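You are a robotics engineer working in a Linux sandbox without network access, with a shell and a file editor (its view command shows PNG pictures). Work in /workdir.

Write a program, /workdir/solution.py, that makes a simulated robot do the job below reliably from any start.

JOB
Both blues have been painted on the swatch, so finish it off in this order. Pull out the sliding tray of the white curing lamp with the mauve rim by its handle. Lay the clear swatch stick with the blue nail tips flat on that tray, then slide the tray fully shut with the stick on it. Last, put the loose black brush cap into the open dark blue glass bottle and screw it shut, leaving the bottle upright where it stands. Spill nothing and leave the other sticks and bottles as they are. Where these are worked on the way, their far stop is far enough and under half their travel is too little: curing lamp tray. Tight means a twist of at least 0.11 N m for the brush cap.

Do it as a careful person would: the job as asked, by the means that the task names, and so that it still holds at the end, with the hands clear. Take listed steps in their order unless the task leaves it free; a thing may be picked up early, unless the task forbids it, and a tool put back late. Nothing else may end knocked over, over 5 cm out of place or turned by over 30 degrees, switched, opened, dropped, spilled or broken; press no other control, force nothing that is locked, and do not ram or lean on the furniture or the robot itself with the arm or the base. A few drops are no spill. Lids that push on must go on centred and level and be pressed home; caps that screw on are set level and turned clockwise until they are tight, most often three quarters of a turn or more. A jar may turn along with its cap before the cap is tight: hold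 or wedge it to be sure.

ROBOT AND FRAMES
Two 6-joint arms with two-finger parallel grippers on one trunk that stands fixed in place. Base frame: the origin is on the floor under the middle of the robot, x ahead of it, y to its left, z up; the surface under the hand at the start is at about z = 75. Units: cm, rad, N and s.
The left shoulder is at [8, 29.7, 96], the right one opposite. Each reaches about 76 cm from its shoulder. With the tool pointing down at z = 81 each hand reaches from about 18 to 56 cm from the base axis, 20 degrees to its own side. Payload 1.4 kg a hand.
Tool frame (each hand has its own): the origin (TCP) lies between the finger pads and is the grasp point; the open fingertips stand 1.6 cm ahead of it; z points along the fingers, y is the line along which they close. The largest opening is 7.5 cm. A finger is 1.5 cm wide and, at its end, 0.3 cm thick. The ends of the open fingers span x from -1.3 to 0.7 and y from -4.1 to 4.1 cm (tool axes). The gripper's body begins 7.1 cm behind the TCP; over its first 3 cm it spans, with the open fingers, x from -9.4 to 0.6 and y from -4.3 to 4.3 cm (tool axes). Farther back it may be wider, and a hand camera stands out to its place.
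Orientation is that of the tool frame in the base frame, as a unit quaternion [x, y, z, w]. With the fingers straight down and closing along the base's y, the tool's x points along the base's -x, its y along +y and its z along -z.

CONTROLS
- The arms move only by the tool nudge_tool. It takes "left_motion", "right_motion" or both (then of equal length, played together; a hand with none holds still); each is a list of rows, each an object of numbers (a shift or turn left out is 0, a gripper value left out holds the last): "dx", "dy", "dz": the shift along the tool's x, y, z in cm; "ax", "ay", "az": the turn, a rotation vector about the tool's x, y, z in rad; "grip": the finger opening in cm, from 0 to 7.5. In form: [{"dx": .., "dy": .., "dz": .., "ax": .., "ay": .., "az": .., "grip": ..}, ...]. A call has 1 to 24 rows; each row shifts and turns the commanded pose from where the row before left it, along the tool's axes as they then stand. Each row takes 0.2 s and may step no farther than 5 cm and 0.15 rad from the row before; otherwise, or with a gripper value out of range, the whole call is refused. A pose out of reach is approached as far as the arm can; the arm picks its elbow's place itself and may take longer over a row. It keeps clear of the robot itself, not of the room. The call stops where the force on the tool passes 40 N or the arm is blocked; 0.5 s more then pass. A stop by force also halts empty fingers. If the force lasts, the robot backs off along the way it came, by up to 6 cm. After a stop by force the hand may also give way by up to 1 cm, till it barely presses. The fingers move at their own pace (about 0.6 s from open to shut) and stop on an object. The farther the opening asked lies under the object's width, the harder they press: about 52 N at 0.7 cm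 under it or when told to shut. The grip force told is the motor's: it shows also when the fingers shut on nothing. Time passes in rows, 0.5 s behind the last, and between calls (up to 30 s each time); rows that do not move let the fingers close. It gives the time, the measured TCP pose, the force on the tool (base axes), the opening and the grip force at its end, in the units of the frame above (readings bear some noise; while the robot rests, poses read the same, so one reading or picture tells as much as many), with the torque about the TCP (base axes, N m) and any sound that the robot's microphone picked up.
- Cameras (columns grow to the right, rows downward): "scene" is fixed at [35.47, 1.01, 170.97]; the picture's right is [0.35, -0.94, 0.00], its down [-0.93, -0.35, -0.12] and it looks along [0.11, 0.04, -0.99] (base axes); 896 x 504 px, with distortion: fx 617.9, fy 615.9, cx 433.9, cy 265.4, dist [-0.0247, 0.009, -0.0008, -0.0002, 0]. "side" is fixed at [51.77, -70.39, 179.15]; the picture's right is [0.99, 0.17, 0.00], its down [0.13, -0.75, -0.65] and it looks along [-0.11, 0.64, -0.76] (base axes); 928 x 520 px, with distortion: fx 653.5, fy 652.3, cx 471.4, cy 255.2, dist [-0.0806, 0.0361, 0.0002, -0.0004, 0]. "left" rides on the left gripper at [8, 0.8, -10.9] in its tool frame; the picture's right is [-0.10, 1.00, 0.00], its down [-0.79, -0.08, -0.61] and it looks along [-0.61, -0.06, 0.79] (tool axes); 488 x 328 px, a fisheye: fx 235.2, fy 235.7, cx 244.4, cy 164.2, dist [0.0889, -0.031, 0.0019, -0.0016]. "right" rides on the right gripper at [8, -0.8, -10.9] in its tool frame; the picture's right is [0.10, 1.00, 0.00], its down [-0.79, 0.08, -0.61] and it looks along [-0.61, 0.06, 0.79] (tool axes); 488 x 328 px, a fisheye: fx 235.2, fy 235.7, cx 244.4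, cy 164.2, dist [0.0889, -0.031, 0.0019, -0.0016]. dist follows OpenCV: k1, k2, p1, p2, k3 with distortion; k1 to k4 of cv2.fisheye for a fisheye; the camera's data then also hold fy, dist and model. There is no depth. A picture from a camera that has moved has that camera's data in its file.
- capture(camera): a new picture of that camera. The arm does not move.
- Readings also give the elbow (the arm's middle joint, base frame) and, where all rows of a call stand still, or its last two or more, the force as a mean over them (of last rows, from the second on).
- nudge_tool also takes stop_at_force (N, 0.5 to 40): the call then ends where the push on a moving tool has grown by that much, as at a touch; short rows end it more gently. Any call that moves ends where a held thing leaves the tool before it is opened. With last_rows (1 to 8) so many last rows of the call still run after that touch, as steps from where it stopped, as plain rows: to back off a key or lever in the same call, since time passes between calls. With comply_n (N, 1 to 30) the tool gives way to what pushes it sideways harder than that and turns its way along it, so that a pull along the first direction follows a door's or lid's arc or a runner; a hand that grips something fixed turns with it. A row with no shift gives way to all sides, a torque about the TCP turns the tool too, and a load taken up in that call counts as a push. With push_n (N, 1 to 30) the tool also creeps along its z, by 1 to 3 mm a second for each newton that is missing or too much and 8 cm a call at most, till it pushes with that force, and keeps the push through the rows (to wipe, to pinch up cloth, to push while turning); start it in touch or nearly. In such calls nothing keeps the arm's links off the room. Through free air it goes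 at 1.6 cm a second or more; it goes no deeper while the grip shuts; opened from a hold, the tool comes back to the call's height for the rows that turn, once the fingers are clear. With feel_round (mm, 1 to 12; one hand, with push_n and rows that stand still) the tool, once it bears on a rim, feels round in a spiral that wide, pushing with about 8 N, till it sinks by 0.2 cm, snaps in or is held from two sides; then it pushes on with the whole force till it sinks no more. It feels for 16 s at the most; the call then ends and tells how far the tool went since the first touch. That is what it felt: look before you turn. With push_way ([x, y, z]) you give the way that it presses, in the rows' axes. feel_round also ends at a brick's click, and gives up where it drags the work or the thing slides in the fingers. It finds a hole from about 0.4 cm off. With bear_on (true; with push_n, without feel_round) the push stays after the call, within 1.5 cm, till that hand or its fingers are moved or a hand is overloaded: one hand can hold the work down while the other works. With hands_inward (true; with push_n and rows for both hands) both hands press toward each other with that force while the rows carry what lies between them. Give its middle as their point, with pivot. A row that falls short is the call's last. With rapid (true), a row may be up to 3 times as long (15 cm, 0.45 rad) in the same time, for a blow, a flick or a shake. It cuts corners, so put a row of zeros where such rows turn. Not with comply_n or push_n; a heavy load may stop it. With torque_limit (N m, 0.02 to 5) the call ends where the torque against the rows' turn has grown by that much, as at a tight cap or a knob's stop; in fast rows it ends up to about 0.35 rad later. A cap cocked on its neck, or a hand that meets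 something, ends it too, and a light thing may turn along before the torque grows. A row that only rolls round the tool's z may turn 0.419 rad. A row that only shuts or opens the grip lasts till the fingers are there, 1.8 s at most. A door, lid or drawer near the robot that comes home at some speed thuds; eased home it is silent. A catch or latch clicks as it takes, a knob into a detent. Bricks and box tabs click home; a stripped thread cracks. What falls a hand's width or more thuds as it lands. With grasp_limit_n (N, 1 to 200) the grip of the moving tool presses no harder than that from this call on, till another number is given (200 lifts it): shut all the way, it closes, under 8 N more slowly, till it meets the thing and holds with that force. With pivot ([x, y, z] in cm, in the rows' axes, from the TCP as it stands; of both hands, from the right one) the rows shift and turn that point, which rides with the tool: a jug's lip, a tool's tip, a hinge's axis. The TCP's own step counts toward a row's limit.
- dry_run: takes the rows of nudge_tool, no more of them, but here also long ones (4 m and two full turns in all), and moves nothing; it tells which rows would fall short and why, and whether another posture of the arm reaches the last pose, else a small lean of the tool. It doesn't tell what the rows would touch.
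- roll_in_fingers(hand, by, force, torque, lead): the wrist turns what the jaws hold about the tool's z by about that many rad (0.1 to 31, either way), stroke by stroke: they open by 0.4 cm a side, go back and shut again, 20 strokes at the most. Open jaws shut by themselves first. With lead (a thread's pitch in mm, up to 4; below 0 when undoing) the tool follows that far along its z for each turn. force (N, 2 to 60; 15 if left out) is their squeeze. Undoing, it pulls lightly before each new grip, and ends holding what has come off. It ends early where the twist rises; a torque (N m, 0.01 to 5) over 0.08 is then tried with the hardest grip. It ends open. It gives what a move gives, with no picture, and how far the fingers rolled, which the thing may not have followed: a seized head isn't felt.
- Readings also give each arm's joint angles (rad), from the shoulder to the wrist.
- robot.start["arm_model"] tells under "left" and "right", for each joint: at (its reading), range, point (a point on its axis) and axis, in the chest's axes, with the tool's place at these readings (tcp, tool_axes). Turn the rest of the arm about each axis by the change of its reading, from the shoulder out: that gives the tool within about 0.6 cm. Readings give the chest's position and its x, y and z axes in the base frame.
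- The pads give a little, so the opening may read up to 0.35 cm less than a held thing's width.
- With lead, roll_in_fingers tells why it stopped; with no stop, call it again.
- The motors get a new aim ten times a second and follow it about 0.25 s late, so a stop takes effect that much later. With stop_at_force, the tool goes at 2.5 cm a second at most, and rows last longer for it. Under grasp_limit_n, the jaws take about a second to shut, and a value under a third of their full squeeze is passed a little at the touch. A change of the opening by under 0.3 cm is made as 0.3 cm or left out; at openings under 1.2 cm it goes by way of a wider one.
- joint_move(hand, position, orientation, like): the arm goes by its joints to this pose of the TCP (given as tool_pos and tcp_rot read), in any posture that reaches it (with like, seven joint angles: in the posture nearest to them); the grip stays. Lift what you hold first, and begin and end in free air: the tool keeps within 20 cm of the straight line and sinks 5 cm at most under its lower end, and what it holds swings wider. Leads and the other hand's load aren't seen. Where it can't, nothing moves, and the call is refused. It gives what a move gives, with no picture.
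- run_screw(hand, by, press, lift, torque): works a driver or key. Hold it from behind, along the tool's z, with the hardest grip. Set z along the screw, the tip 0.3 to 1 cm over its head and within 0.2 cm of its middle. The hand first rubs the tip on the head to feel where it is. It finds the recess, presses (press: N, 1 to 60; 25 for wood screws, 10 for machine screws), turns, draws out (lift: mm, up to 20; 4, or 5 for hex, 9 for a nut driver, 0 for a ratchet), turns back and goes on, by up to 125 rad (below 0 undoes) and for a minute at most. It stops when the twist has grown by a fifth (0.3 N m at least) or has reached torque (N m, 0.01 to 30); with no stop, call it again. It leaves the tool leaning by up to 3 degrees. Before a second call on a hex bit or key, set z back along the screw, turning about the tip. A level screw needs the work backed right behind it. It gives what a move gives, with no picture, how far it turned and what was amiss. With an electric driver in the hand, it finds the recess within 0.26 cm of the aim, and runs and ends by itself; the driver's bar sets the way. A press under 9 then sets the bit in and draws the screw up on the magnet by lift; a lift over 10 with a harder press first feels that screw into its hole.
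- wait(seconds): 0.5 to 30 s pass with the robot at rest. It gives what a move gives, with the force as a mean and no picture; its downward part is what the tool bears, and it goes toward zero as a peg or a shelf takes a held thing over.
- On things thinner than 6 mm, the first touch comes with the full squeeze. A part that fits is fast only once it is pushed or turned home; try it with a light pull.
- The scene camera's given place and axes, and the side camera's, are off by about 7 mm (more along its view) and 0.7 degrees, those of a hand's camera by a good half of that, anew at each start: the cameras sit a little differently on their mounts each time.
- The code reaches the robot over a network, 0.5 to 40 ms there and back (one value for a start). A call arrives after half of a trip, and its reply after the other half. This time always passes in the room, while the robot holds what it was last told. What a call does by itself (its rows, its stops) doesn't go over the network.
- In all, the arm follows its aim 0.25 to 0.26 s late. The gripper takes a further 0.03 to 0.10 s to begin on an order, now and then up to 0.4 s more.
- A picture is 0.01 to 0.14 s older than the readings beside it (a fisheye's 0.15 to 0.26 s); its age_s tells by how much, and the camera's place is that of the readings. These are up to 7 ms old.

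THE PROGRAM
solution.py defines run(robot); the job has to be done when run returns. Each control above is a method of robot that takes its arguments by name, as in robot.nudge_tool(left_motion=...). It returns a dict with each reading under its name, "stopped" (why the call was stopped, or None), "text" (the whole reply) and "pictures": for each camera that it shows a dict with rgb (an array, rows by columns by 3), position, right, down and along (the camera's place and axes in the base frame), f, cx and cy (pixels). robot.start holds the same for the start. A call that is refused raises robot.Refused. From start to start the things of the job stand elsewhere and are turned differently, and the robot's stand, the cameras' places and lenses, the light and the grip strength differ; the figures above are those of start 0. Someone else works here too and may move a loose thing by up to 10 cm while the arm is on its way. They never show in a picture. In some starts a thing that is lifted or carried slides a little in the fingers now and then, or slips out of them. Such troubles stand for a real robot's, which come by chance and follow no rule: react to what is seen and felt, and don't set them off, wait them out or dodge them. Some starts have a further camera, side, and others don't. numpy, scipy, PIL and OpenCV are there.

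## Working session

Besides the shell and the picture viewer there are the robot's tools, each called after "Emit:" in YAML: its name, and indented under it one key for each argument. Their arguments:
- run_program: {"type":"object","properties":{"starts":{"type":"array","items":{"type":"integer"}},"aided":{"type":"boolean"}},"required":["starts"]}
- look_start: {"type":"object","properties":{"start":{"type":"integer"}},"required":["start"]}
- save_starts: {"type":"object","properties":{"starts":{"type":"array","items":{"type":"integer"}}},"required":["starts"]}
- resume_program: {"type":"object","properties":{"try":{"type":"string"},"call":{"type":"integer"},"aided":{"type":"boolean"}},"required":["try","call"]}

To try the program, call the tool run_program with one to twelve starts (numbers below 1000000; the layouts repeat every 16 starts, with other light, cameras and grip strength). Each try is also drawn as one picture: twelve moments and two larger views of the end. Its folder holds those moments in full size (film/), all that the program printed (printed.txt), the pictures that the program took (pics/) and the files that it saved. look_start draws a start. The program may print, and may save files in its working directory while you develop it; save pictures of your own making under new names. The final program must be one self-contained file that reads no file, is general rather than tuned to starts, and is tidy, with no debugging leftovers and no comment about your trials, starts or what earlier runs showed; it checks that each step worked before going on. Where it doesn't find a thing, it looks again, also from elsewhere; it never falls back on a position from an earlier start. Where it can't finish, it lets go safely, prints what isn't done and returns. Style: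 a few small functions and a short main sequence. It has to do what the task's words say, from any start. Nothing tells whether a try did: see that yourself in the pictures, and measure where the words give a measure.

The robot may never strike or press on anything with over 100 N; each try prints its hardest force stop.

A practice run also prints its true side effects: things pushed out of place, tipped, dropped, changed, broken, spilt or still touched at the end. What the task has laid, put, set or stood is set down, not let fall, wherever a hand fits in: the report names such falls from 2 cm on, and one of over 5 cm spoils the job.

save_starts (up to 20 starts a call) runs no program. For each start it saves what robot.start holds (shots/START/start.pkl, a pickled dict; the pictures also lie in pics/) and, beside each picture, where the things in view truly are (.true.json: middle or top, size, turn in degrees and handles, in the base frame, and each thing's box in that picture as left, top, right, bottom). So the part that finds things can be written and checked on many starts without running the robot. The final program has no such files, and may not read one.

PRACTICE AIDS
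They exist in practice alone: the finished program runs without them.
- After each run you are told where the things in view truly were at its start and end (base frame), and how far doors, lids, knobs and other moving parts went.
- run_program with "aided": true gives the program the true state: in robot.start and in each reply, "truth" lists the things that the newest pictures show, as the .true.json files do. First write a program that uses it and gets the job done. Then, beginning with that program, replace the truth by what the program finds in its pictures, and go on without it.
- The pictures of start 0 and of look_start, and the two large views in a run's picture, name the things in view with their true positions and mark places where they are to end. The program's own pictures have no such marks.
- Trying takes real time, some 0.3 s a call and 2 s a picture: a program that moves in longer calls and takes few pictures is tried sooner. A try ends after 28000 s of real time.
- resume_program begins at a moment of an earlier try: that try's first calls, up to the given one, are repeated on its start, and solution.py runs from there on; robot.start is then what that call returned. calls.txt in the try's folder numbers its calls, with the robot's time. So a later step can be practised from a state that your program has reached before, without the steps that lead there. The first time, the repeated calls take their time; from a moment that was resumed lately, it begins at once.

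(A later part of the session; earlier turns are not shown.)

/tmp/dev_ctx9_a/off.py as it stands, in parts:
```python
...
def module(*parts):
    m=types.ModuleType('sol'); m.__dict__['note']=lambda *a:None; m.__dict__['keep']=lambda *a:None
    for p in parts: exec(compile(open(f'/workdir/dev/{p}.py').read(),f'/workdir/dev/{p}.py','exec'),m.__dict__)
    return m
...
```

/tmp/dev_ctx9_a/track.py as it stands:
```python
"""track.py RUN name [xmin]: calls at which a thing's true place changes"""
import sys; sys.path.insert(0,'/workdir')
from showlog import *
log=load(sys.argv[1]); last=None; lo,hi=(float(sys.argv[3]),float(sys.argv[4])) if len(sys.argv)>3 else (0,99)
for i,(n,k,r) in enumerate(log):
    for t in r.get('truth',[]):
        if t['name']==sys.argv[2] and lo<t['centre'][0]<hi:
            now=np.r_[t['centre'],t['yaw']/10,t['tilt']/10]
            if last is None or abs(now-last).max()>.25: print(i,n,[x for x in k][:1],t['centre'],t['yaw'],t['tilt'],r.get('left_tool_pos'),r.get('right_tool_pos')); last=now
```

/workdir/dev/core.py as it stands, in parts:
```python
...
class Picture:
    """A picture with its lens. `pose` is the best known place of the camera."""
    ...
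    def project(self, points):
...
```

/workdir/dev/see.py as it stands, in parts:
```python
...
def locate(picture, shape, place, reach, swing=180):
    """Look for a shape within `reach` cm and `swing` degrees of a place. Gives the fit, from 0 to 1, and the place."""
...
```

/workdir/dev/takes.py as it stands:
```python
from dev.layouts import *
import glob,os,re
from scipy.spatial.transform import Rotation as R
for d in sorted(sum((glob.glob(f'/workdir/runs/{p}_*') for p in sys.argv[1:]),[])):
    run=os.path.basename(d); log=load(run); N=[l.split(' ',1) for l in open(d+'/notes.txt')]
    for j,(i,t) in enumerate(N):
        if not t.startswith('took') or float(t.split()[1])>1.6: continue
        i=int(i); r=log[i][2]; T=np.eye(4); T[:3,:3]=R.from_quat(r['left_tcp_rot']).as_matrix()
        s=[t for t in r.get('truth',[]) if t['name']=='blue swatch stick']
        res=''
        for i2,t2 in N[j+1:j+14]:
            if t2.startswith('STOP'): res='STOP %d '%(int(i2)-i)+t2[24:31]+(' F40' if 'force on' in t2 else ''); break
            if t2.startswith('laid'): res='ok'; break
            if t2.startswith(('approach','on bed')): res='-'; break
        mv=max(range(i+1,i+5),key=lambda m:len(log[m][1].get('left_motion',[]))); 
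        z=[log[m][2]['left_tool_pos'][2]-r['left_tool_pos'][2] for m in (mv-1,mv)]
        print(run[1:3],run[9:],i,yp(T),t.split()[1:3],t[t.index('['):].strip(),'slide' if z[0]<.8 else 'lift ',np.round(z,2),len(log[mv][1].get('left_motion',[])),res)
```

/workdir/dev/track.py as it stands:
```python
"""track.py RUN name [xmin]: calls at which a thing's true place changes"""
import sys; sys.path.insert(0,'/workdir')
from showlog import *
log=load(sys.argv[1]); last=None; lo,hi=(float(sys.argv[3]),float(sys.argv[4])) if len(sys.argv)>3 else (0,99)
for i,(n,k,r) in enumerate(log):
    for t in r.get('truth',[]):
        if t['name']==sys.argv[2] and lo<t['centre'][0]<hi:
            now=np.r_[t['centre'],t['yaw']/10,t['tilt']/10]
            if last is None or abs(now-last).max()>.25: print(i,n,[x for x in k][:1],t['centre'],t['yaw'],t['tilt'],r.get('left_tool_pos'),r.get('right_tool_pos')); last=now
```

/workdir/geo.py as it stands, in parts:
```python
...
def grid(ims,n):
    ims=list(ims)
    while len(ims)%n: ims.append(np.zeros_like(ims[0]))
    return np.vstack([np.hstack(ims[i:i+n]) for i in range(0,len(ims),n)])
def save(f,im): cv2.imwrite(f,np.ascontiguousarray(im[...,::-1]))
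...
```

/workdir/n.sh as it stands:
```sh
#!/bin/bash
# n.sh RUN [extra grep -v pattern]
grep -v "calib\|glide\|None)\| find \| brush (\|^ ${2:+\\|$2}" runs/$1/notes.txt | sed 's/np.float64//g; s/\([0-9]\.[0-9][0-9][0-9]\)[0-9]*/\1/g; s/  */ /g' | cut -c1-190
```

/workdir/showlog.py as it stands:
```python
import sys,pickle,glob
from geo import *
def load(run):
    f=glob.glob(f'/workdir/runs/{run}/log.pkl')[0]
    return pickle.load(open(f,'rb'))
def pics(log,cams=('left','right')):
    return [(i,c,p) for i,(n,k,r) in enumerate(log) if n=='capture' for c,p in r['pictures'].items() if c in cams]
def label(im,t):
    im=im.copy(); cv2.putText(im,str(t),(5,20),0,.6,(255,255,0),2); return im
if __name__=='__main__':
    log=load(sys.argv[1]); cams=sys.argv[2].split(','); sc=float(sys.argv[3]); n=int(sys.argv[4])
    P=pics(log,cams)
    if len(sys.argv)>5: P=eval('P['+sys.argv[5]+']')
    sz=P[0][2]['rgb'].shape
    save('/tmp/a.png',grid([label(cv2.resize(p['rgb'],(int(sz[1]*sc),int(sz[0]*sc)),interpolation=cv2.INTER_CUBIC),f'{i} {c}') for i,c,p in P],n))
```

```bash
cd /workdir && python3 dev/takes.py 039 | sed 's/  */ /g' | awk '/slide/{a=a $0 "\n"} /lift/{b=b $0 "\n"} END{print a; print b}'; ./n.sh 039_start111 "settle\|lower\|bear" | tail -8; python3 dev/track.py 039_start111 "blue swatch stick" | tail -6
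```

```text
39 101 67 -86/22 ['0.97', '29.0'] [ 0.22 -0.32 0.17] slide [ 0. -0.02] 8 ok
39 101 127 27/-10 ['1.01', '11.2'] [ 0.02 0.14 -0.06] slide [0. 0.24] 16 ok
39 101 184 2/14 ['1.04', '14.7'] [ 0.11 0.07 -0.02] slide [0. 0.24] 19 ok
39 101 243 61/12 ['1.01', '14.9'] [-0.26 0.09 0. ] slide [0. 0.16] 15 ok
39 101 300 -73/21 ['1.01', '11.7'] [-0.18 0.06 0.03] slide [0. 0.11] 14 ok
39 101 358 -84/-21 ['0.97', '28.5'] [-0.34 -0.06 0.12] slide [0. 0.18] 20 ok
39 101 415 -51/14 ['1.01', '15.0'] [-0.03 -0.13 0.13] slide [ 0. -0.09] 14 ok
39 106 67 -5/14 ['1.0', '26.6'] [ 0.07 -0.02 -0.03] slide [ 0. -0.02] 17 ok
39 106 125 58/12 ['1.04', '12.1'] [-0.13 0.11 -0. ] slide [0. 0.01] 15 ok
39 106 224 47/19 ['1.0', '11.7'] [-0.07 0.09 0.05] slide [0. 0.03] 14 ok
39 106 279 70/-23 ['0.96', '26.2'] [-0.13 -0.03 -0.06] slide [0. 0.] 10 ok
39 106 306 11/-10 ['1.04', '7.9'] [ 0.24 0.03 -0. ] slide [0.06 1.84] 2 STOP 2 in row 
39 106 331 11/-22 ['0.96', '26.3'] [-0.06 0.05 0.06] slide [ 0. -0.23] 15 ok
39 106 388 16/-10 ['1.04', '9.8'] [-0.09 0.04 -0.05] slide [0. 0.09] 18 STOP 1 in row 
39 106 443 29/-10 ['1.04', '10.2'] [ 0.01 0.2 -0.04] slide [ 0. -0.23] 18 ok
39 111 122 9/-11 ['1.05', '10.6'] [ 0.21 -0.01 -0.12] slide [ 0. -0.25] 14 ok
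39 111 175 -68/-24 ['0.94', '27.8'] [ 0.02 -0.04 0.01] slide [ 0. -0.54] 22 ok
39 111 234 -34/18 ['1.01', '14.0'] [-0.06 -0.18 0.02] slide [ 0. -0.02] 14 ok
39 111 286 -66/18 ['1.05', '9.7'] [-0.1 0.07 -0.02] slide [0. 0.14] 11 ok
39 111 344 -79/12 ['0.98', '30.5'] [-0.12 -0.18 0.08] slide [ 0. -0.14] 14 ok
39 114 67 10/-13 ['0.98', '28.3'] [ 0.04 -0.05 -0.07] slide [ 0. -0.25] 18 ok
39 114 124 13/18 ['1.01', '9.7'] [ 0.11 -0.09 0.01] slide [ 0. -0.18] 17 ok
39 114 181 -65/9 ['1.01', '10.5'] [ 0.09 -0.09 -0.01] slide [0. 0.02] 19 STOP 1 in row 
39 114 237 -63/17 ['1.01', '10.5'] [-0.07 0.04 -0.05] slide [ 0. -0.04] 14 ok
39 114 295 38/-13 ['0.98', '28.8'] [-0.03 0.02 -0.18] slide [0. 0.11] 24 ok
39 114 354 38/18 ['0.98', '27.8'] [ 0.05 0.02 -0.06] slide [ 0. -0.03] 21 ok
39 114 414 51/20 ['0.98', '28.3'] [-0.08 -0.02 -0.01] slide [ 0. -0.18] 24 ok

39 101 95 64/34 ['1.01', '11.2'] [-0.07 0.17 0.19] lift [1.86 1.91] 10 ok
39 101 154 46/19 ['0.97', '27.2'] [0.01 0.12 0.19] lift [1.89 1.67] 15 ok
39 101 212 44/34 ['1.01', '11.5'] [ 0.06 -0. 0.32] lift [1.89 1.69] 18 ok
39 101 269 -30/37 ['1.01', '11.6'] [ 0.19 -0.13 0.11] lift [2.2 1.83] 13 ok
39 101 328 -117/36 ['0.97', '27.0'] [-0.06 0.06 0.18] lift [1.53 1.68] 11 ok
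39 101 384 44/35 ['0.97', '27.3'] [0.07 0.31 0.1 ] lift [2.02 2.04] 15 STOP 7 in row 
39 101 442 -86/36 ['1.01', '24.1'] [-0.05 0.03 0.14] lift [2.01 1.81] 17 ok
39 106 94 -99/36 ['1.04', '9.2'] [-0.08 0.1 0.12] lift [2.02 2.02] 17 ok
39 106 196 70/34 ['0.96', '27.2'] [-0.05 0.11 0.1 ] lift [1.99 1.76] 16 STOP 3 in row 
39 106 252 71/34 ['1.04', '10.0'] [-0.12 -0. 0.15] lift [1.88 1.71] 13 STOP 3 in row 
39 106 357 -83/37 ['0.96', '26.2'] [-0.12 -0.12 0.09] lift [1.98 1.76] 15 ok
39 106 412 51/34 ['1.04', '10.8'] [-0.22 0.14 0.12] lift [1.94 1.91] 14 ok
39 106 469 -82/36 ['1.04', '8.8'] [-0.11 0.03 0.1 ] lift [2.11 1.84] 17 ok
39 111 67 -27/12 ['0.91', '0.0'] [ 0.02 -0.35 0.03] lift [ 3.23 11.74] 4 -
39 111 91 -27/-11 ['1.05', '13.1'] [ 0.17 -0.31 -0.01] lift [1.89 1.88] 10 ok
39 111 149 -103/34 ['0.98', '29.2'] [-0.02 -0.09 0.16] lift [1.91 1.63] 8 STOP 3 in row 
39 111 202 74/36 ['1.01', '12.9'] [-0.11 0.09 0.03] lift [1.9 1.31] 17 ok
39 111 260 -83/35 ['1.01', '9.0'] [-0.16 -0.04 0.04] lift [2.02 1.83] 13 STOP 3 in row 
39 111 313 -55/34 ['1.05', '9.9'] [-0.13 -0.09 0.09] lift [2.08 1.7 ] 4 ok
39 111 370 -109/35 ['1.01', '13.7'] [-0.07 0.01 0.04] lift [1.88 1.69] 14 STOP 3 in row 
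39 114 94 59/36 ['1.01', '9.8'] [0.05 0.18 0.04] lift [2.03 1.55] 15 ok
39 114 150 -54/32 ['0.98', '29.1'] [ 0.06 -0.22 -0.02] lift [2.23 1.91] 18 ok
39 114 205 -46/31 ['1.01', '9.1'] [-0.15 -0.12 -0.04] lift [2.13 2.12] 10 ok
39 114 263 -36/31 ['0.98', '26.3'] [-0.01 -0.03 -0.03] lift [2.33 2.33] 14 ok
39 114 324 47/36 ['1.01', '14.1'] [ 0.01 -0.14 0.11] lift [1.74 1.42] 16 ok
39 114 382 -95/33 ['0.98', '26.8'] [-0.07 -0.02 0.03] lift [2.16 2.73] 23 ok
39 114 441 -105/35 ['1.01', '8.9'] [-0.07 -0.08 0.02] lift [2.03 1.87] 13 ok

343 touch [ 0.13 -0.17 0.07] [-0.7 0.7 4.5]
344 took 0.98 30.5 [-0.12 -0.18 0.08]
347 laid [34.14 21.57 74.98] [-1.5 -1. 8.4]
361 approach swatch stick 0.867 [ 34.13 21.46 75. -110. ] [ 34. 21.42 75. -109.5 ]
369 touch [ 0.15 -0.06 0.05] [-1.7 1. 6.2]
370 took 1.01 13.7 [-0.07 0.01 0.04]
373 STOP nudge_tool stopped in row 14 (left hand): the held thing left the tool; the commanded pose is now the measured one
373 
319 nudge_tool ['left_motion'] [34.4, 5.3, 75.7] -79.0 1 [34.12, 6.45, 76.91] [27.99, -41.73, 99.98]
320 nudge_tool ['left_motion'] [34.4, 5.3, 75.2] -79.0 1 [34.13, 6.44, 76.45] [27.99, -41.73, 99.98]
321 nudge_tool ['left_motion'] [34.7, 5.1, 75.2] -79.0 1 [34.37, 6.19, 76.4] [27.99, -41.73, 99.98]
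345 nudge_tool ['left_motion'] [34.0, 21.2, 75.2] -109.0 1 [33.97, 21.78, 76.56] [28.01, -41.73, 99.98]
372 nudge_tool ['left_motion'] [34.5, 21.3, 77.0] -110.0 1 [34.58, 22.42, 78.48] [28.01, -41.74, 99.98]
373 nudge_tool ['left_motion'] [33.3, 9.2, 75.2] -105.0 169 [34.93, 7.63, 78.29] [28.02, -41.74, 99.98]
```

```bash
cd /workdir && python3 - <<'P'
from showlog import *
from dev.off import *
import cv2,numpy as np,re
mod=module('core','calib','see')
ims=[]
log=load('038_start101')
for i in (130,160):
    j=max(m for m in range(i+1) if log[m][0]=='capture' and 'left' in log[m][2]['pictures'])
    ims.append(label(cv2.resize(log[j][2]['pictures']['left']['rgb'],None,fx=1.5,fy=1.5,interpolation=cv2.INTER_CUBIC),j))
log=load('038_start37'); i=[int(l.split()[0]) for l in open('runs/038_start37/notes.txt') if 'on bed' in l][0]
ims.append(label(cv2.resize(log[i][2]['pictures']['left']['rgb'],None,fx=1.5,fy=1.5,interpolation=cv2.INTER_CUBIC),i))
log=load('039_start111'); S=[(i,r) for i,(n,k,r) in enumerate(log) if n=='capture' and 'scene' in r['pictures']]
row=[]
for i,r in S[-2:]:
    p=mod.Picture(r['pictures']['scene']); t=[t for t in r['truth'] if t['name']=='blue swatch stick'][0]
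    c=cv2.getRectSubPix(p.rgb,(92,123),tuple(map(float,p.project(np.array(t['centre'])))))
    row.append(label(cv2.resize(c,(366,492),interpolation=cv2.INTER_CUBIC),f"{i} tilt {t['tilt']}"))
    print(mod.locate(p,mod.STICK_SHAPE,[*t['centre'][:2],75,0],5))
ims.append(np.hstack(row))
save('/tmp/a.png',grid(ims,2))
P
```

```text
(0.8661768436431885, array([  34.29,   22.02,   75.  , -109.5 ]))
(0.5013153553009033, array([  33.51,    9.87,   75.  , -104.  ]))
```

View /tmp/a.png

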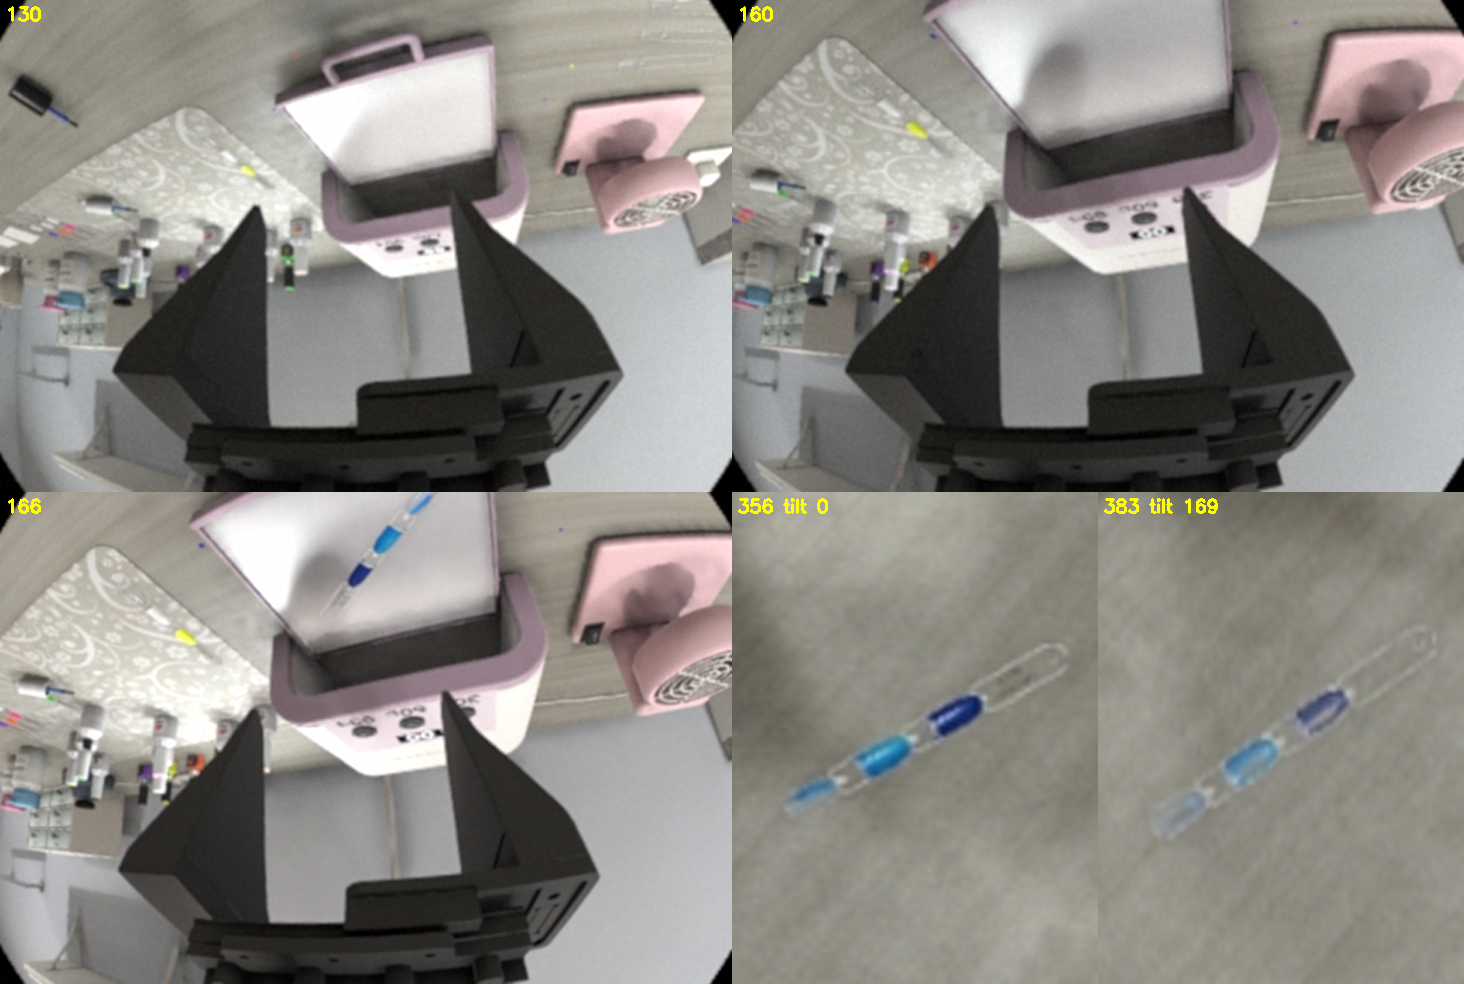

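```bash
cd /workdir && cat b.sh && wc -l dev/*.py && cat dev/core.py
```

```text
#!/bin/bash
cd /workdir; cat $(for p in "$@"; do echo dev/$p.py; done) dev/debug.py > solution.py; python3 -m py_compile solution.py
    99 dev/bench.py
    26 dev/cache.py
   108 dev/calib.py
    10 dev/capt.py
    12 dev/capv.py
    17 dev/cmd.py
   402 dev/core.py
    48 dev/debug.py
    30 dev/e1.py
    21 dev/e10.py
    28 dev/e11.py
    32 dev/e12.py
    17 dev/e13.py
    27 dev/e14.py
    19 dev/e15.py
    18 dev/e2.py
    24 dev/e3.py
    25 dev/e4.py
    56 dev/e5.py
    22 dev/e6.py
     6 dev/e7.py
    18 dev/e8.py
    26 dev/e9.py
    42 dev/fit.py
    40 dev/fit2.py
    37 dev/gauge.py
    18 dev/grasp.py
    14 dev/ins.py
   254 dev/job1.py
   209 dev/job2.py
    19 dev/joints.py
    14 dev/jq.py
    10 dev/layouts.py
    82 dev/lib0.py
    27 dev/main.py
    38 dev/mc_cap.py
    35 dev/mc_side.py
    30 dev/mc_stick.py
    39 dev/neck.py
    11 dev/neck2.py
    17 dev/neck3.py
    14 dev/neck4.py
    21 dev/neck5.py
     9 dev/off.py
    46 dev/pnp.py
     8 dev/pullforce.py
    55 dev/reg.py
    15 dev/scn.py
   128 dev/see.py
    16 dev/stiff.py
    21 dev/stiff2.py
    26 dev/survey_run.py
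    17 dev/takes.py
    31 dev/terms.py
    12 dev/tfind.py
    10 dev/tfind2.py
    10 dev/tips.py
    38 dev/tline.py
    34 dev/tline2.py
     9 dev/tline3.py
    21 dev/tq.py
     9 dev/track.py
    18 dev/troll.py
    14 dev/tsee.py
    29 dev/views.py
    13 dev/win.py
    12 dev/win2.py
  2663 total
"""Cure a swatch stick in the lamp's tray, then screw the brush cap onto its bottle."""
from collections import namedtuple
from contextlib import contextmanager
from itertools import islice, product

import cv2
import numpy as np
from scipy.optimize import least_squares
from scipy.spatial.transform import Rotation

TABLE = 75.0
ABOVE_ALL = 86.5        # nothing on the table stands this high
UP = np.array([0.0, 0.0, 1.0])
TIP = np.array([0.4, 0.0, 1.6])     # the fingers' end, in the tool frame


class Failed(Exception):
    """A step can't be finished."""


# ---------------------------------------------------------------- geometry

def turn(vector):
    return Rotation.from_rotvec(vector).as_matrix()


def turn_of(matrix):
    return Rotation.from_matrix(matrix).as_rotvec()


def frame(place, axes=np.eye(3)):
    pose = np.eye(4)
    pose[:3, :3], pose[:3, 3] = axes, place
    return pose


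def apply(pose, points):
    return np.asarray(points, float) @ pose[:3, :3].T + pose[:3, 3]


def shifted(pose, shift):
    return frame(pose[:3, 3] + shift, pose[:3, :3])


def heading(yaw):
    return np.array([np.cos(np.radians(yaw)), np.sin(np.radians(yaw)), 0.0])


def tool_pose(place, yaw=0.0, pitch=0.0, point=(0, 0, 0)):
    """The tool with its `point` at `place`, the fingers leaning from straight down toward `yaw` by `pitch` degrees."""
    axes = turn([0, 0, np.radians(yaw)]) @ turn([0, -np.radians(pitch), 0]) @ np.diag([-1.0, 1.0, -1.0])
    return frame(np.asarray(place, float) - axes @ point, axes)


def hull(opening):
    """Points all over a hand and its camera, in the tool frame."""
    end, root = opening / 2 + 0.3, opening / 2 + 2.5
    edges = [((0.4, end, 1.6), (0.3, root, -5)), ((-0.7, end, 1.6), (-8.7, root, -5)), ((0.3, root, -5), (0.6, 4.3, -10)),
             ((-9.4, 4.3, -7), (-9.4, 4.3, -12)), ((0.6, 1, -12), (12, 2.5, -9.5)), ((12, 2.5, -9.5), (12, 2.5, -14))]
    return np.vstack([np.linspace(*edge, 12) * [1, side, 1] for edge in edges for side in (-1, 0, 1)])


def raised(pose):
    """A pose of the tool, lifted until the hand clears everything on the table."""
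    return shifted(pose, UP * max(0.0, ABOVE_ALL - apply(pose, hull(7.5))[:, 2].min()))


def gap(a, b):
    """The shift and the turn, in base axes, that lead from pose a to pose b."""
    return b[:3, 3] - a[:3, 3], turn_of(b[:3, :3] @ a[:3, :3].T)


def route(poses, step=2.5):
    return [pose for a, b in zip(poses, poses[1:]) for pose in line(a, b, step)]


def line(a, b, step=2.5):
    shift, spin = gap(a, b)
    count = int(max(np.linalg.norm(shift) / step, np.linalg.norm(spin) / 0.12)) + 1
    return [frame(a[:3, 3] + shift * t, turn(spin * t) @ a[:3, :3]) for t in np.arange(1, count + 1) / count]


# ---------------------------------------------------------------- cameras

class Picture:
    """A picture with its lens. `pose` is the best known place of the camera."""

    def __init__(self, data):
        self.rgb = data["rgb"]
        self.pose = self.told = frame(data["position"], np.array([data["right"], data["down"], data["along"]]).T)
        self.focal = np.array([data["f"], data.get("fy", data["f"])])
        self.middle = np.array([data["cx"], data["cy"]])
        self.fisheye = data.get("model") == "fisheye"
        self.dist = np.array(data.get("dist", [0.0] * 5), float)
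        self.clear = np.ones(self.rgb.shape[:2], np.float32)

    def bend(self, angle):
        return angle * np.polyval([*self.dist[3::-1], 1.0], angle ** 2)

    def project(self, points):
        x, y, z = np.moveaxis((np.asarray(points) - self.pose[:3, 3]) @ self.pose[:3, :3], -1, 0)
        if self.fisheye:
            radius = np.hypot(x, y) + 1e-9
            scale = self.bend(np.minimum(np.arctan2(radius, z), 1.4)) / radius
            return np.stack([x * scale, y * scale], -1) * self.focal + self.middle
        k1, k2, p1, p2, k3 = self.dist
        x, y = (np.clip(v / np.maximum(z, 1e-3), -1.2, 1.2) for v in (x, y))
        square = x * x + y * y
        scale = 1 + square * (k1 + square * (k2 + square * k3)) + 2 * (p1 * y + p2 * x)
        return np.stack([x * scale + p2 * square, y * scale + p1 * square], -1) * self.focal + self.middle

    def rays(self, pixels):
        """Where pixels of a hand camera look, in the camera's axes."""
        flat = (pixels - self.middle) / self.focal
        radius = np.linalg.norm(flat, axis=-1, keepdims=True) + 1e-9
        angles = np.linspace(0, 1.4, 500)
        angle = np.interp(radius, self.bend(angles), angles)
        return np.concatenate([flat / radius * np.sin(angle), np.cos(angle)], -1)

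    def hit(self, rays, height):
        ways = rays @ self.pose[:3, :3].T
        return self.pose[:3, 3] + ways * (height - self.pose[2, 3]) / np.minimum(ways[..., 2:], -0.02)

    def sample(self, image, points):
        """The values of an image of this camera at a 2-d array of points in the room; 0 outside it."""
        return cv2.remap(image, self.project(points).astype(np.float32), None, cv2.INTER_LINEAR)


# ---------------------------------------------------------------- arms

class Arm:
    """One arm. Its poses are true poses: the readings, corrected by what the calibration found."""

    JOINTS = [0, 1, 3, 4, 5, 6]
    FRICTION = np.radians([0.2, 0.8, 0.48, 0.35, 0.38, 0.3])    # how far each joint trails its command
    PLAY = np.radians([0.12, 0.09, 0.08, 0, 0, 0.04])           # how far each link trails its motor
    STIFFNESS = np.array([80, 80, 80, 10, 10, 10]) * 100.0      # N cm for each rad that a joint's command leads
    SAG = np.array([0, 1.4, 0.0, 9.5, 3.0, 0]) * 1e-4           # rad for each cm of the hand's lever
    MOST_LEAD = 7.9                                             # cm; a command that leads the tool by more blocks the arm
    RUN_UP = np.radians([1.5, -3, -2, 3, 1.5, 1.5])             # from a pose to one a little above it
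    SPREAD = np.r_[0.005, 0.009, 0.006, [0.06] * 3, 0.2, 0.35, 0.12, 0.35, 0.35, 0.6, [0.006] * 3]    # of the errors in assume()

    def __init__(self, robot, side):
        self.robot, self.side, self.reply, self.pair = robot, side, robot.start, [self]
        model = robot.start["arm_model"][side]
        chest = frame(robot.start["chest position"], np.array(robot.start["chest axes"]).T)
        self.zero, limits, points, axes = (np.array(model[key])[self.JOINTS] for key in ("at", "range", "point", "axis"))
        self.low, self.high = limits[:, 0] + [0.06, 0.06, 0.37, 0.06, 0.06, 0.06], limits[:, 1] - 0.06
        self.points, self.axes = apply(chest, points), axes @ chest[:3, :3].T
        self.axes /= np.linalg.norm(self.axes, axis=1, keepdims=True)
        self.tool = chest @ frame(model["tcp"], turn(turn_of(np.array(model["tool_axes"]).T)))
        picture = Picture(robot.start["pictures"][side])
        self.mount, self.clear = np.linalg.inv(self.told_pose()) @ picture.told, picture.clear
        self.assume(np.zeros(15))
        self.way = np.zeros(6)          # the way that each joint last went, from -1 to 1
        self.reset()

    def reset(self):
        """Note that the command is the measured pose."""
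        self.aim = self.command = self.angles()
        self.force = self.lead = 0.0    # how hard the tool is to bear down, and the joints' lead that does it

    def assume(self, errors):
        """Take on joint offsets, the tool's miss in the first posture, and the camera's shift and turn on its mount."""
        self.offsets, miss, shift, spin = np.split(errors, [6, 9, 12])
        self.shift = miss + self.tool[:3, 3] - self.chain(self.zero + self.slack(self.zero))[0][:3, 3]
        self.camera = self.mount @ frame(shift, turn(spin))

    def read(self, name):
        return np.array(self.reply[f"{self.side}_{name}"], float)

    def angles(self):
        """The joint angles, refined by the tool's pose, which is told more finely."""
        angles = self.read("joint angles")[self.JOINTS]
        for _ in range(2):
            angles = angles + self.step(angles, self.told_pose(), 30)[0]
        return angles

    def told_pose(self):
        return frame(self.read("tool_pos"), Rotation.from_quat(self.read("tcp_rot")).as_matrix())

    def chain(self, angles):
        """The tool's pose by the arm's model, and a point on each joint's axis with that axis."""
        pose, points, axes = np.eye(4), np.zeros((6, 3)), np.zeros((6, 3))
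        for i, spin in enumerate(turn(self.axes * (angles - self.zero)[:, None])):
            points[i], axes[i] = apply(pose, self.points[i]), pose[:3, :3] @ self.axes[i]
            pose = pose @ frame(self.points[i] - spin @ self.points[i], spin)
        return pose @ self.tool, points, axes

    def slack(self, angles):
        pose, points, axes = self.chain(angles)
        lever = apply(pose, [-4, 0, -10]) - points
        return self.offsets + self.SAG * (lever[:, 0] * axes[:, 1] - lever[:, 1] * axes[:, 0])

    def true_pose(self, angles, way=0.0):
        return shifted(self.chain(angles + self.slack(angles) - self.PLAY * way)[0], self.shift)

    def pose(self):
        return self.true_pose(self.angles(), self.way)

    def step(self, angles, pose, damping):
        """A change of the model's joint angles toward a pose, and how far that pose is."""
        now, points, axes = self.chain(angles)
        weight = np.array([1, 1, 1, 20, 20, 20.0])
        miss = np.concatenate(gap(now, pose)) * weight
        slope = np.hstack([np.cross(axes, now[:3, 3] - points), axes]) * weight
        return np.linalg.solve(slope @ slope.T + damping * np.eye(6), slope @ miss), np.linalg.norm(miss)

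    def solve(self, pose, near):
        """The joint angles next to `near` that give a pose, or None."""
        angles = np.array(near)
        for _ in range(25):
            step, miss = self.step(angles + self.slack(angles), shifted(pose, -self.shift), 0.3)
            if miss < 0.01:
                return angles
            moved = np.clip(angles + step / max(1.0, np.abs(step).max() / 0.6), self.low, self.high)
            if np.abs(moved - angles).max() < 2e-5:
                break
            angles = moved
        return None

    def posture(self, pose):
        """The joint angles that give a pose with the elbow up, or None."""
        toward = pose[:3, 3] - 22 * pose[:3, 2] - self.points[0]
        swing = np.arctan2(toward[1], toward[0])
        roll = (np.arctan2(pose[1, 1], pose[0, 1]) - np.pi / 2 - swing + np.pi) % (2 * np.pi) - np.pi
        return self.solve(pose, [swing * self.axes[0, 2], 0.7, 1.4, 0.8, 1.57, np.clip(roll * self.axes[5, 2], -1.9, 1.9)])

    def trace(self, poses, near):
        """The joint angles along a path, or None where the arm can't follow it."""
        path = []
        for pose in poses:
            angles = self.solve(pose, near)
            if angles is None or np.abs(angles - near).max() > 0.5:
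                return None
            path.append(near := angles)
        return path

    def reaches(self, poses):
        """Whether the arm can go through poses with room to spare in every joint."""
        start = self.posture(poses[0])
        path = None if start is None else self.trace(route(poses), start)
        return bool(path) and np.all((path > self.low + 0.08) & (path < self.high - 0.08)) and np.min(path, axis=0)[2] > 0.65

    def rows(self, commands):
        rows, last = [], self.chain(self.command)[0]
        for command in commands:
            for pose in line(last, self.chain(command)[0], 4.5):
                step = np.linalg.inv(last) @ pose
                rows.append(dict(zip(("dx", "dy", "dz", "ax", "ay", "az"), np.r_[step[:3, 3], turn_of(step[:3, :3])].tolist())))
                last = pose
        return rows

    def nudge(self, rows, **options):
        """Play rows. True if they were neither stopped nor cut short."""
        for first in range(0, len(rows), 24):
            reply = self.robot.nudge_tool(**{f"{self.side}_motion": rows[first:first + 24]}, **options)
            short = "out of reach" in reply["text"]
            for arm in self.pair:
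                arm.reply = reply
                if reply["stopped"] or short and arm is self:
                    arm.reset()
            if reply["stopped"] or short:
                note('short' * short, reply['text'].split('out of reach')[-1][:120] * short)
                return False
        return True

    def bearing(self, angles):
        """The lead of each joint that has the tool push straight down with its force, or as hard as the arm can."""
        pose, points, axes = self.chain(angles + self.slack(angles))
        slope = np.cross(axes, pose[:3, 3] - points)
        lead = -slope[:, 2] / self.STIFFNESS
        return lead * min(self.force, self.MOST_LEAD / np.linalg.norm(lead @ slope))

    def follow(self, path):
        """Move through joint angles, each command leading by its joint's friction. True if nothing stopped it."""
        commands, command = [], self.command
        for angles in path:
            way, lead = np.clip(self.way + (angles - self.aim) / 0.003, -1, 1), self.bearing(angles)
            command = command + angles - self.aim + self.FRICTION * (way - self.way) + lead - self.lead
            commands.append(command)
            self.aim, self.way, self.lead = angles, way, lead
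        rows, self.command = self.rows(commands), command
        return self.nudge(rows)

    def move(self, pose, step=2.5):
        """Go straight to a pose. True if nothing stopped it."""
        path = self.trace(line(self.true_pose(self.aim), pose, step), self.aim)
        if path is None:
            raise Failed(f"the {self.side} arm can't reach there")
        return self.follow(path)

    def swing(self, angles):
        """Go to joint angles, all joints together."""
        count = int(np.abs(angles - self.aim).max() / 0.07) + 1
        return self.follow(list(np.linspace(self.aim, angles, count + 1)[1:]))

    def above(self, pose):
        """A pose, raised over everything on the table and drawn in as far as the arm's reach asks."""
        inward = (self.points[0] - pose[:3, 3]) * [1, 1, 0]
        for share in (0, 0.04, 0.08, 0.12):
            if self.posture(high := shifted(raised(pose), share * inward)) is not None:
                return high
        raise Failed(f"the {self.side} arm can't reach there")

    def rise(self):
        """Lift the hand over everything on the table: straight up if it can, else by the shoulder."""
        pose = self.true_pose(self.aim)
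        if raised(pose)[2, 3] > pose[2, 3] + 0.1:
            try:
                self.move(self.above(pose))
            except Failed:
                self.swing(np.clip(self.aim - [0, 0.25, 0, 0, 0, 0], self.low, self.high))

    def travel(self, pose):
        """Go to a pose in free air, over everything on the table."""
        angles = self.posture(self.above(pose))
        self.rise()
        if not (self.swing(angles) and self.move(pose)):
            raise Failed(f"the {self.side} arm met something on its way")

    def park(self):
        self.travel(tool_pose([28, 42 * np.sign(self.points[0, 1]), 100]))

    def settle(self, pose):
        """Come down to a pose again and again, with all joints moving, making up each miss until the tool stands there."""
        angles = self.solve(pose, self.aim)
        if angles is None:
            raise Failed(f"the {self.side} arm can't reach there")
        for _ in range(8):
            self.follow(angles + np.outer([1, 1, 1, 0.67, 0.33, 0, 0, 0], self.RUN_UP))
            miss = gap(self.pose(), pose)[0]
            note('   settle', miss * 10)
            if np.linalg.norm(miss * [1, 1, 0.3]) < 0.07:
                break
            self.aim = self.aim + 0.8 * (self.angles() - self.aim)
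        self.aim = angles

    def lower(self, depth):
        """Go straight down in short strokes until something holds the tool back. Gives how far it got."""
        start, top = self.true_pose(self.aim), self.pose()[2, 3]
        for down in np.arange(0.5, depth, 0.5):
            self.move(shifted(start, -down * UP), 0.25)
            note('   lower', down, gap(start, self.pose())[0], self.read('force'))
            if self.pose()[2, 3] > top - down + 0.45:
                break
        return top - self.pose()[2, 3]

    def glide(self, pose, step=0.5, lag=0.9, load=None):
        """Go to a pose in short steps, making up each step's miss in the next. False if the tool is held back by `lag`.

        With `load`, the tool rests on something, and its height gives way until the upward force reads so much.
        """
        for stop in line(self.true_pose(self.aim), pose, step):
            self.aim = self.aim + 0.7 * (self.angles() - self.aim)
            if load is not None:
                spare = self.MOST_LEAD - step - np.linalg.norm(gap(self.told_pose(), self.chain(self.command)[0])[0])
                stop[2, 3] = self.true_pose(self.aim)[2, 3] - np.clip(min(0.12 * (load - self.read("force")[2]), spare), -0.7, 0.7)
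            moved = self.move(stop)
            note('   glide', gap(self.true_pose(self.aim), self.pose())[0] * 10, self.read('force'))
            if not moved or np.linalg.norm(gap(self.pose(), stop)[0]) > lag:
                return False
        return True

    def bear(self, force):
        """Bear down with `force` from now on. False if the tool sinks, with nothing under it."""
        top = self.pose()[2, 3]
        while self.force != force:
            self.force = np.clip(force, self.force - 2.3, self.force + 2.3)
            moved = self.follow([self.aim])
            note('   bear', gap(self.true_pose(self.aim), self.pose())[0], np.degrees(gap(self.true_pose(self.aim), self.pose())[1]), self.read('force'), self.read('wrist_torque'), gap(self.chain(self.command)[0], self.told_pose())[0])
            if not moved or self.pose()[2, 3] < top - 2.5:
                return False
        return True

    def relax(self):
        """Take back all push."""
        rows = self.rows(np.linspace(self.command, self.angles(), 5)[1:])
        self.reset()
        self.way = np.zeros(6)
        self.nudge(rows)

    def back_off(self, opening, length):
        """Let go of something that stays where it is, and draw the fingers back along themselves."""
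        self.relax()
        self.grip(opening)
        self.move(self.true_pose(self.aim) @ frame([0, 0, -length]))

    def grip(self, opening, force=200):
        """Move the fingers, pressing no harder than `force`, and give them time to get there. Gives their opening."""
        self.nudge([{"grip": opening}], grasp_limit_n=force)
        if self.read("grasp_force") < 5 and (force < 200 or abs(self.read("opening") - opening) > 0.2):
            note('slow fingers', opening, self.read("opening"))
            self.nudge([{"dz": 0}] * 5)
        return float(self.read("opening"))

    def look(self):
        self.reply = self.robot.wait(seconds=0.7)
        picture = Picture(self.robot.capture(camera=self.side)["pictures"][self.side])
        picture.arm, picture.angles, picture.way = self, self.angles(), self.way
        picture.pose, picture.clear = self.pose() @ self.camera, self.clear
        return picture
```

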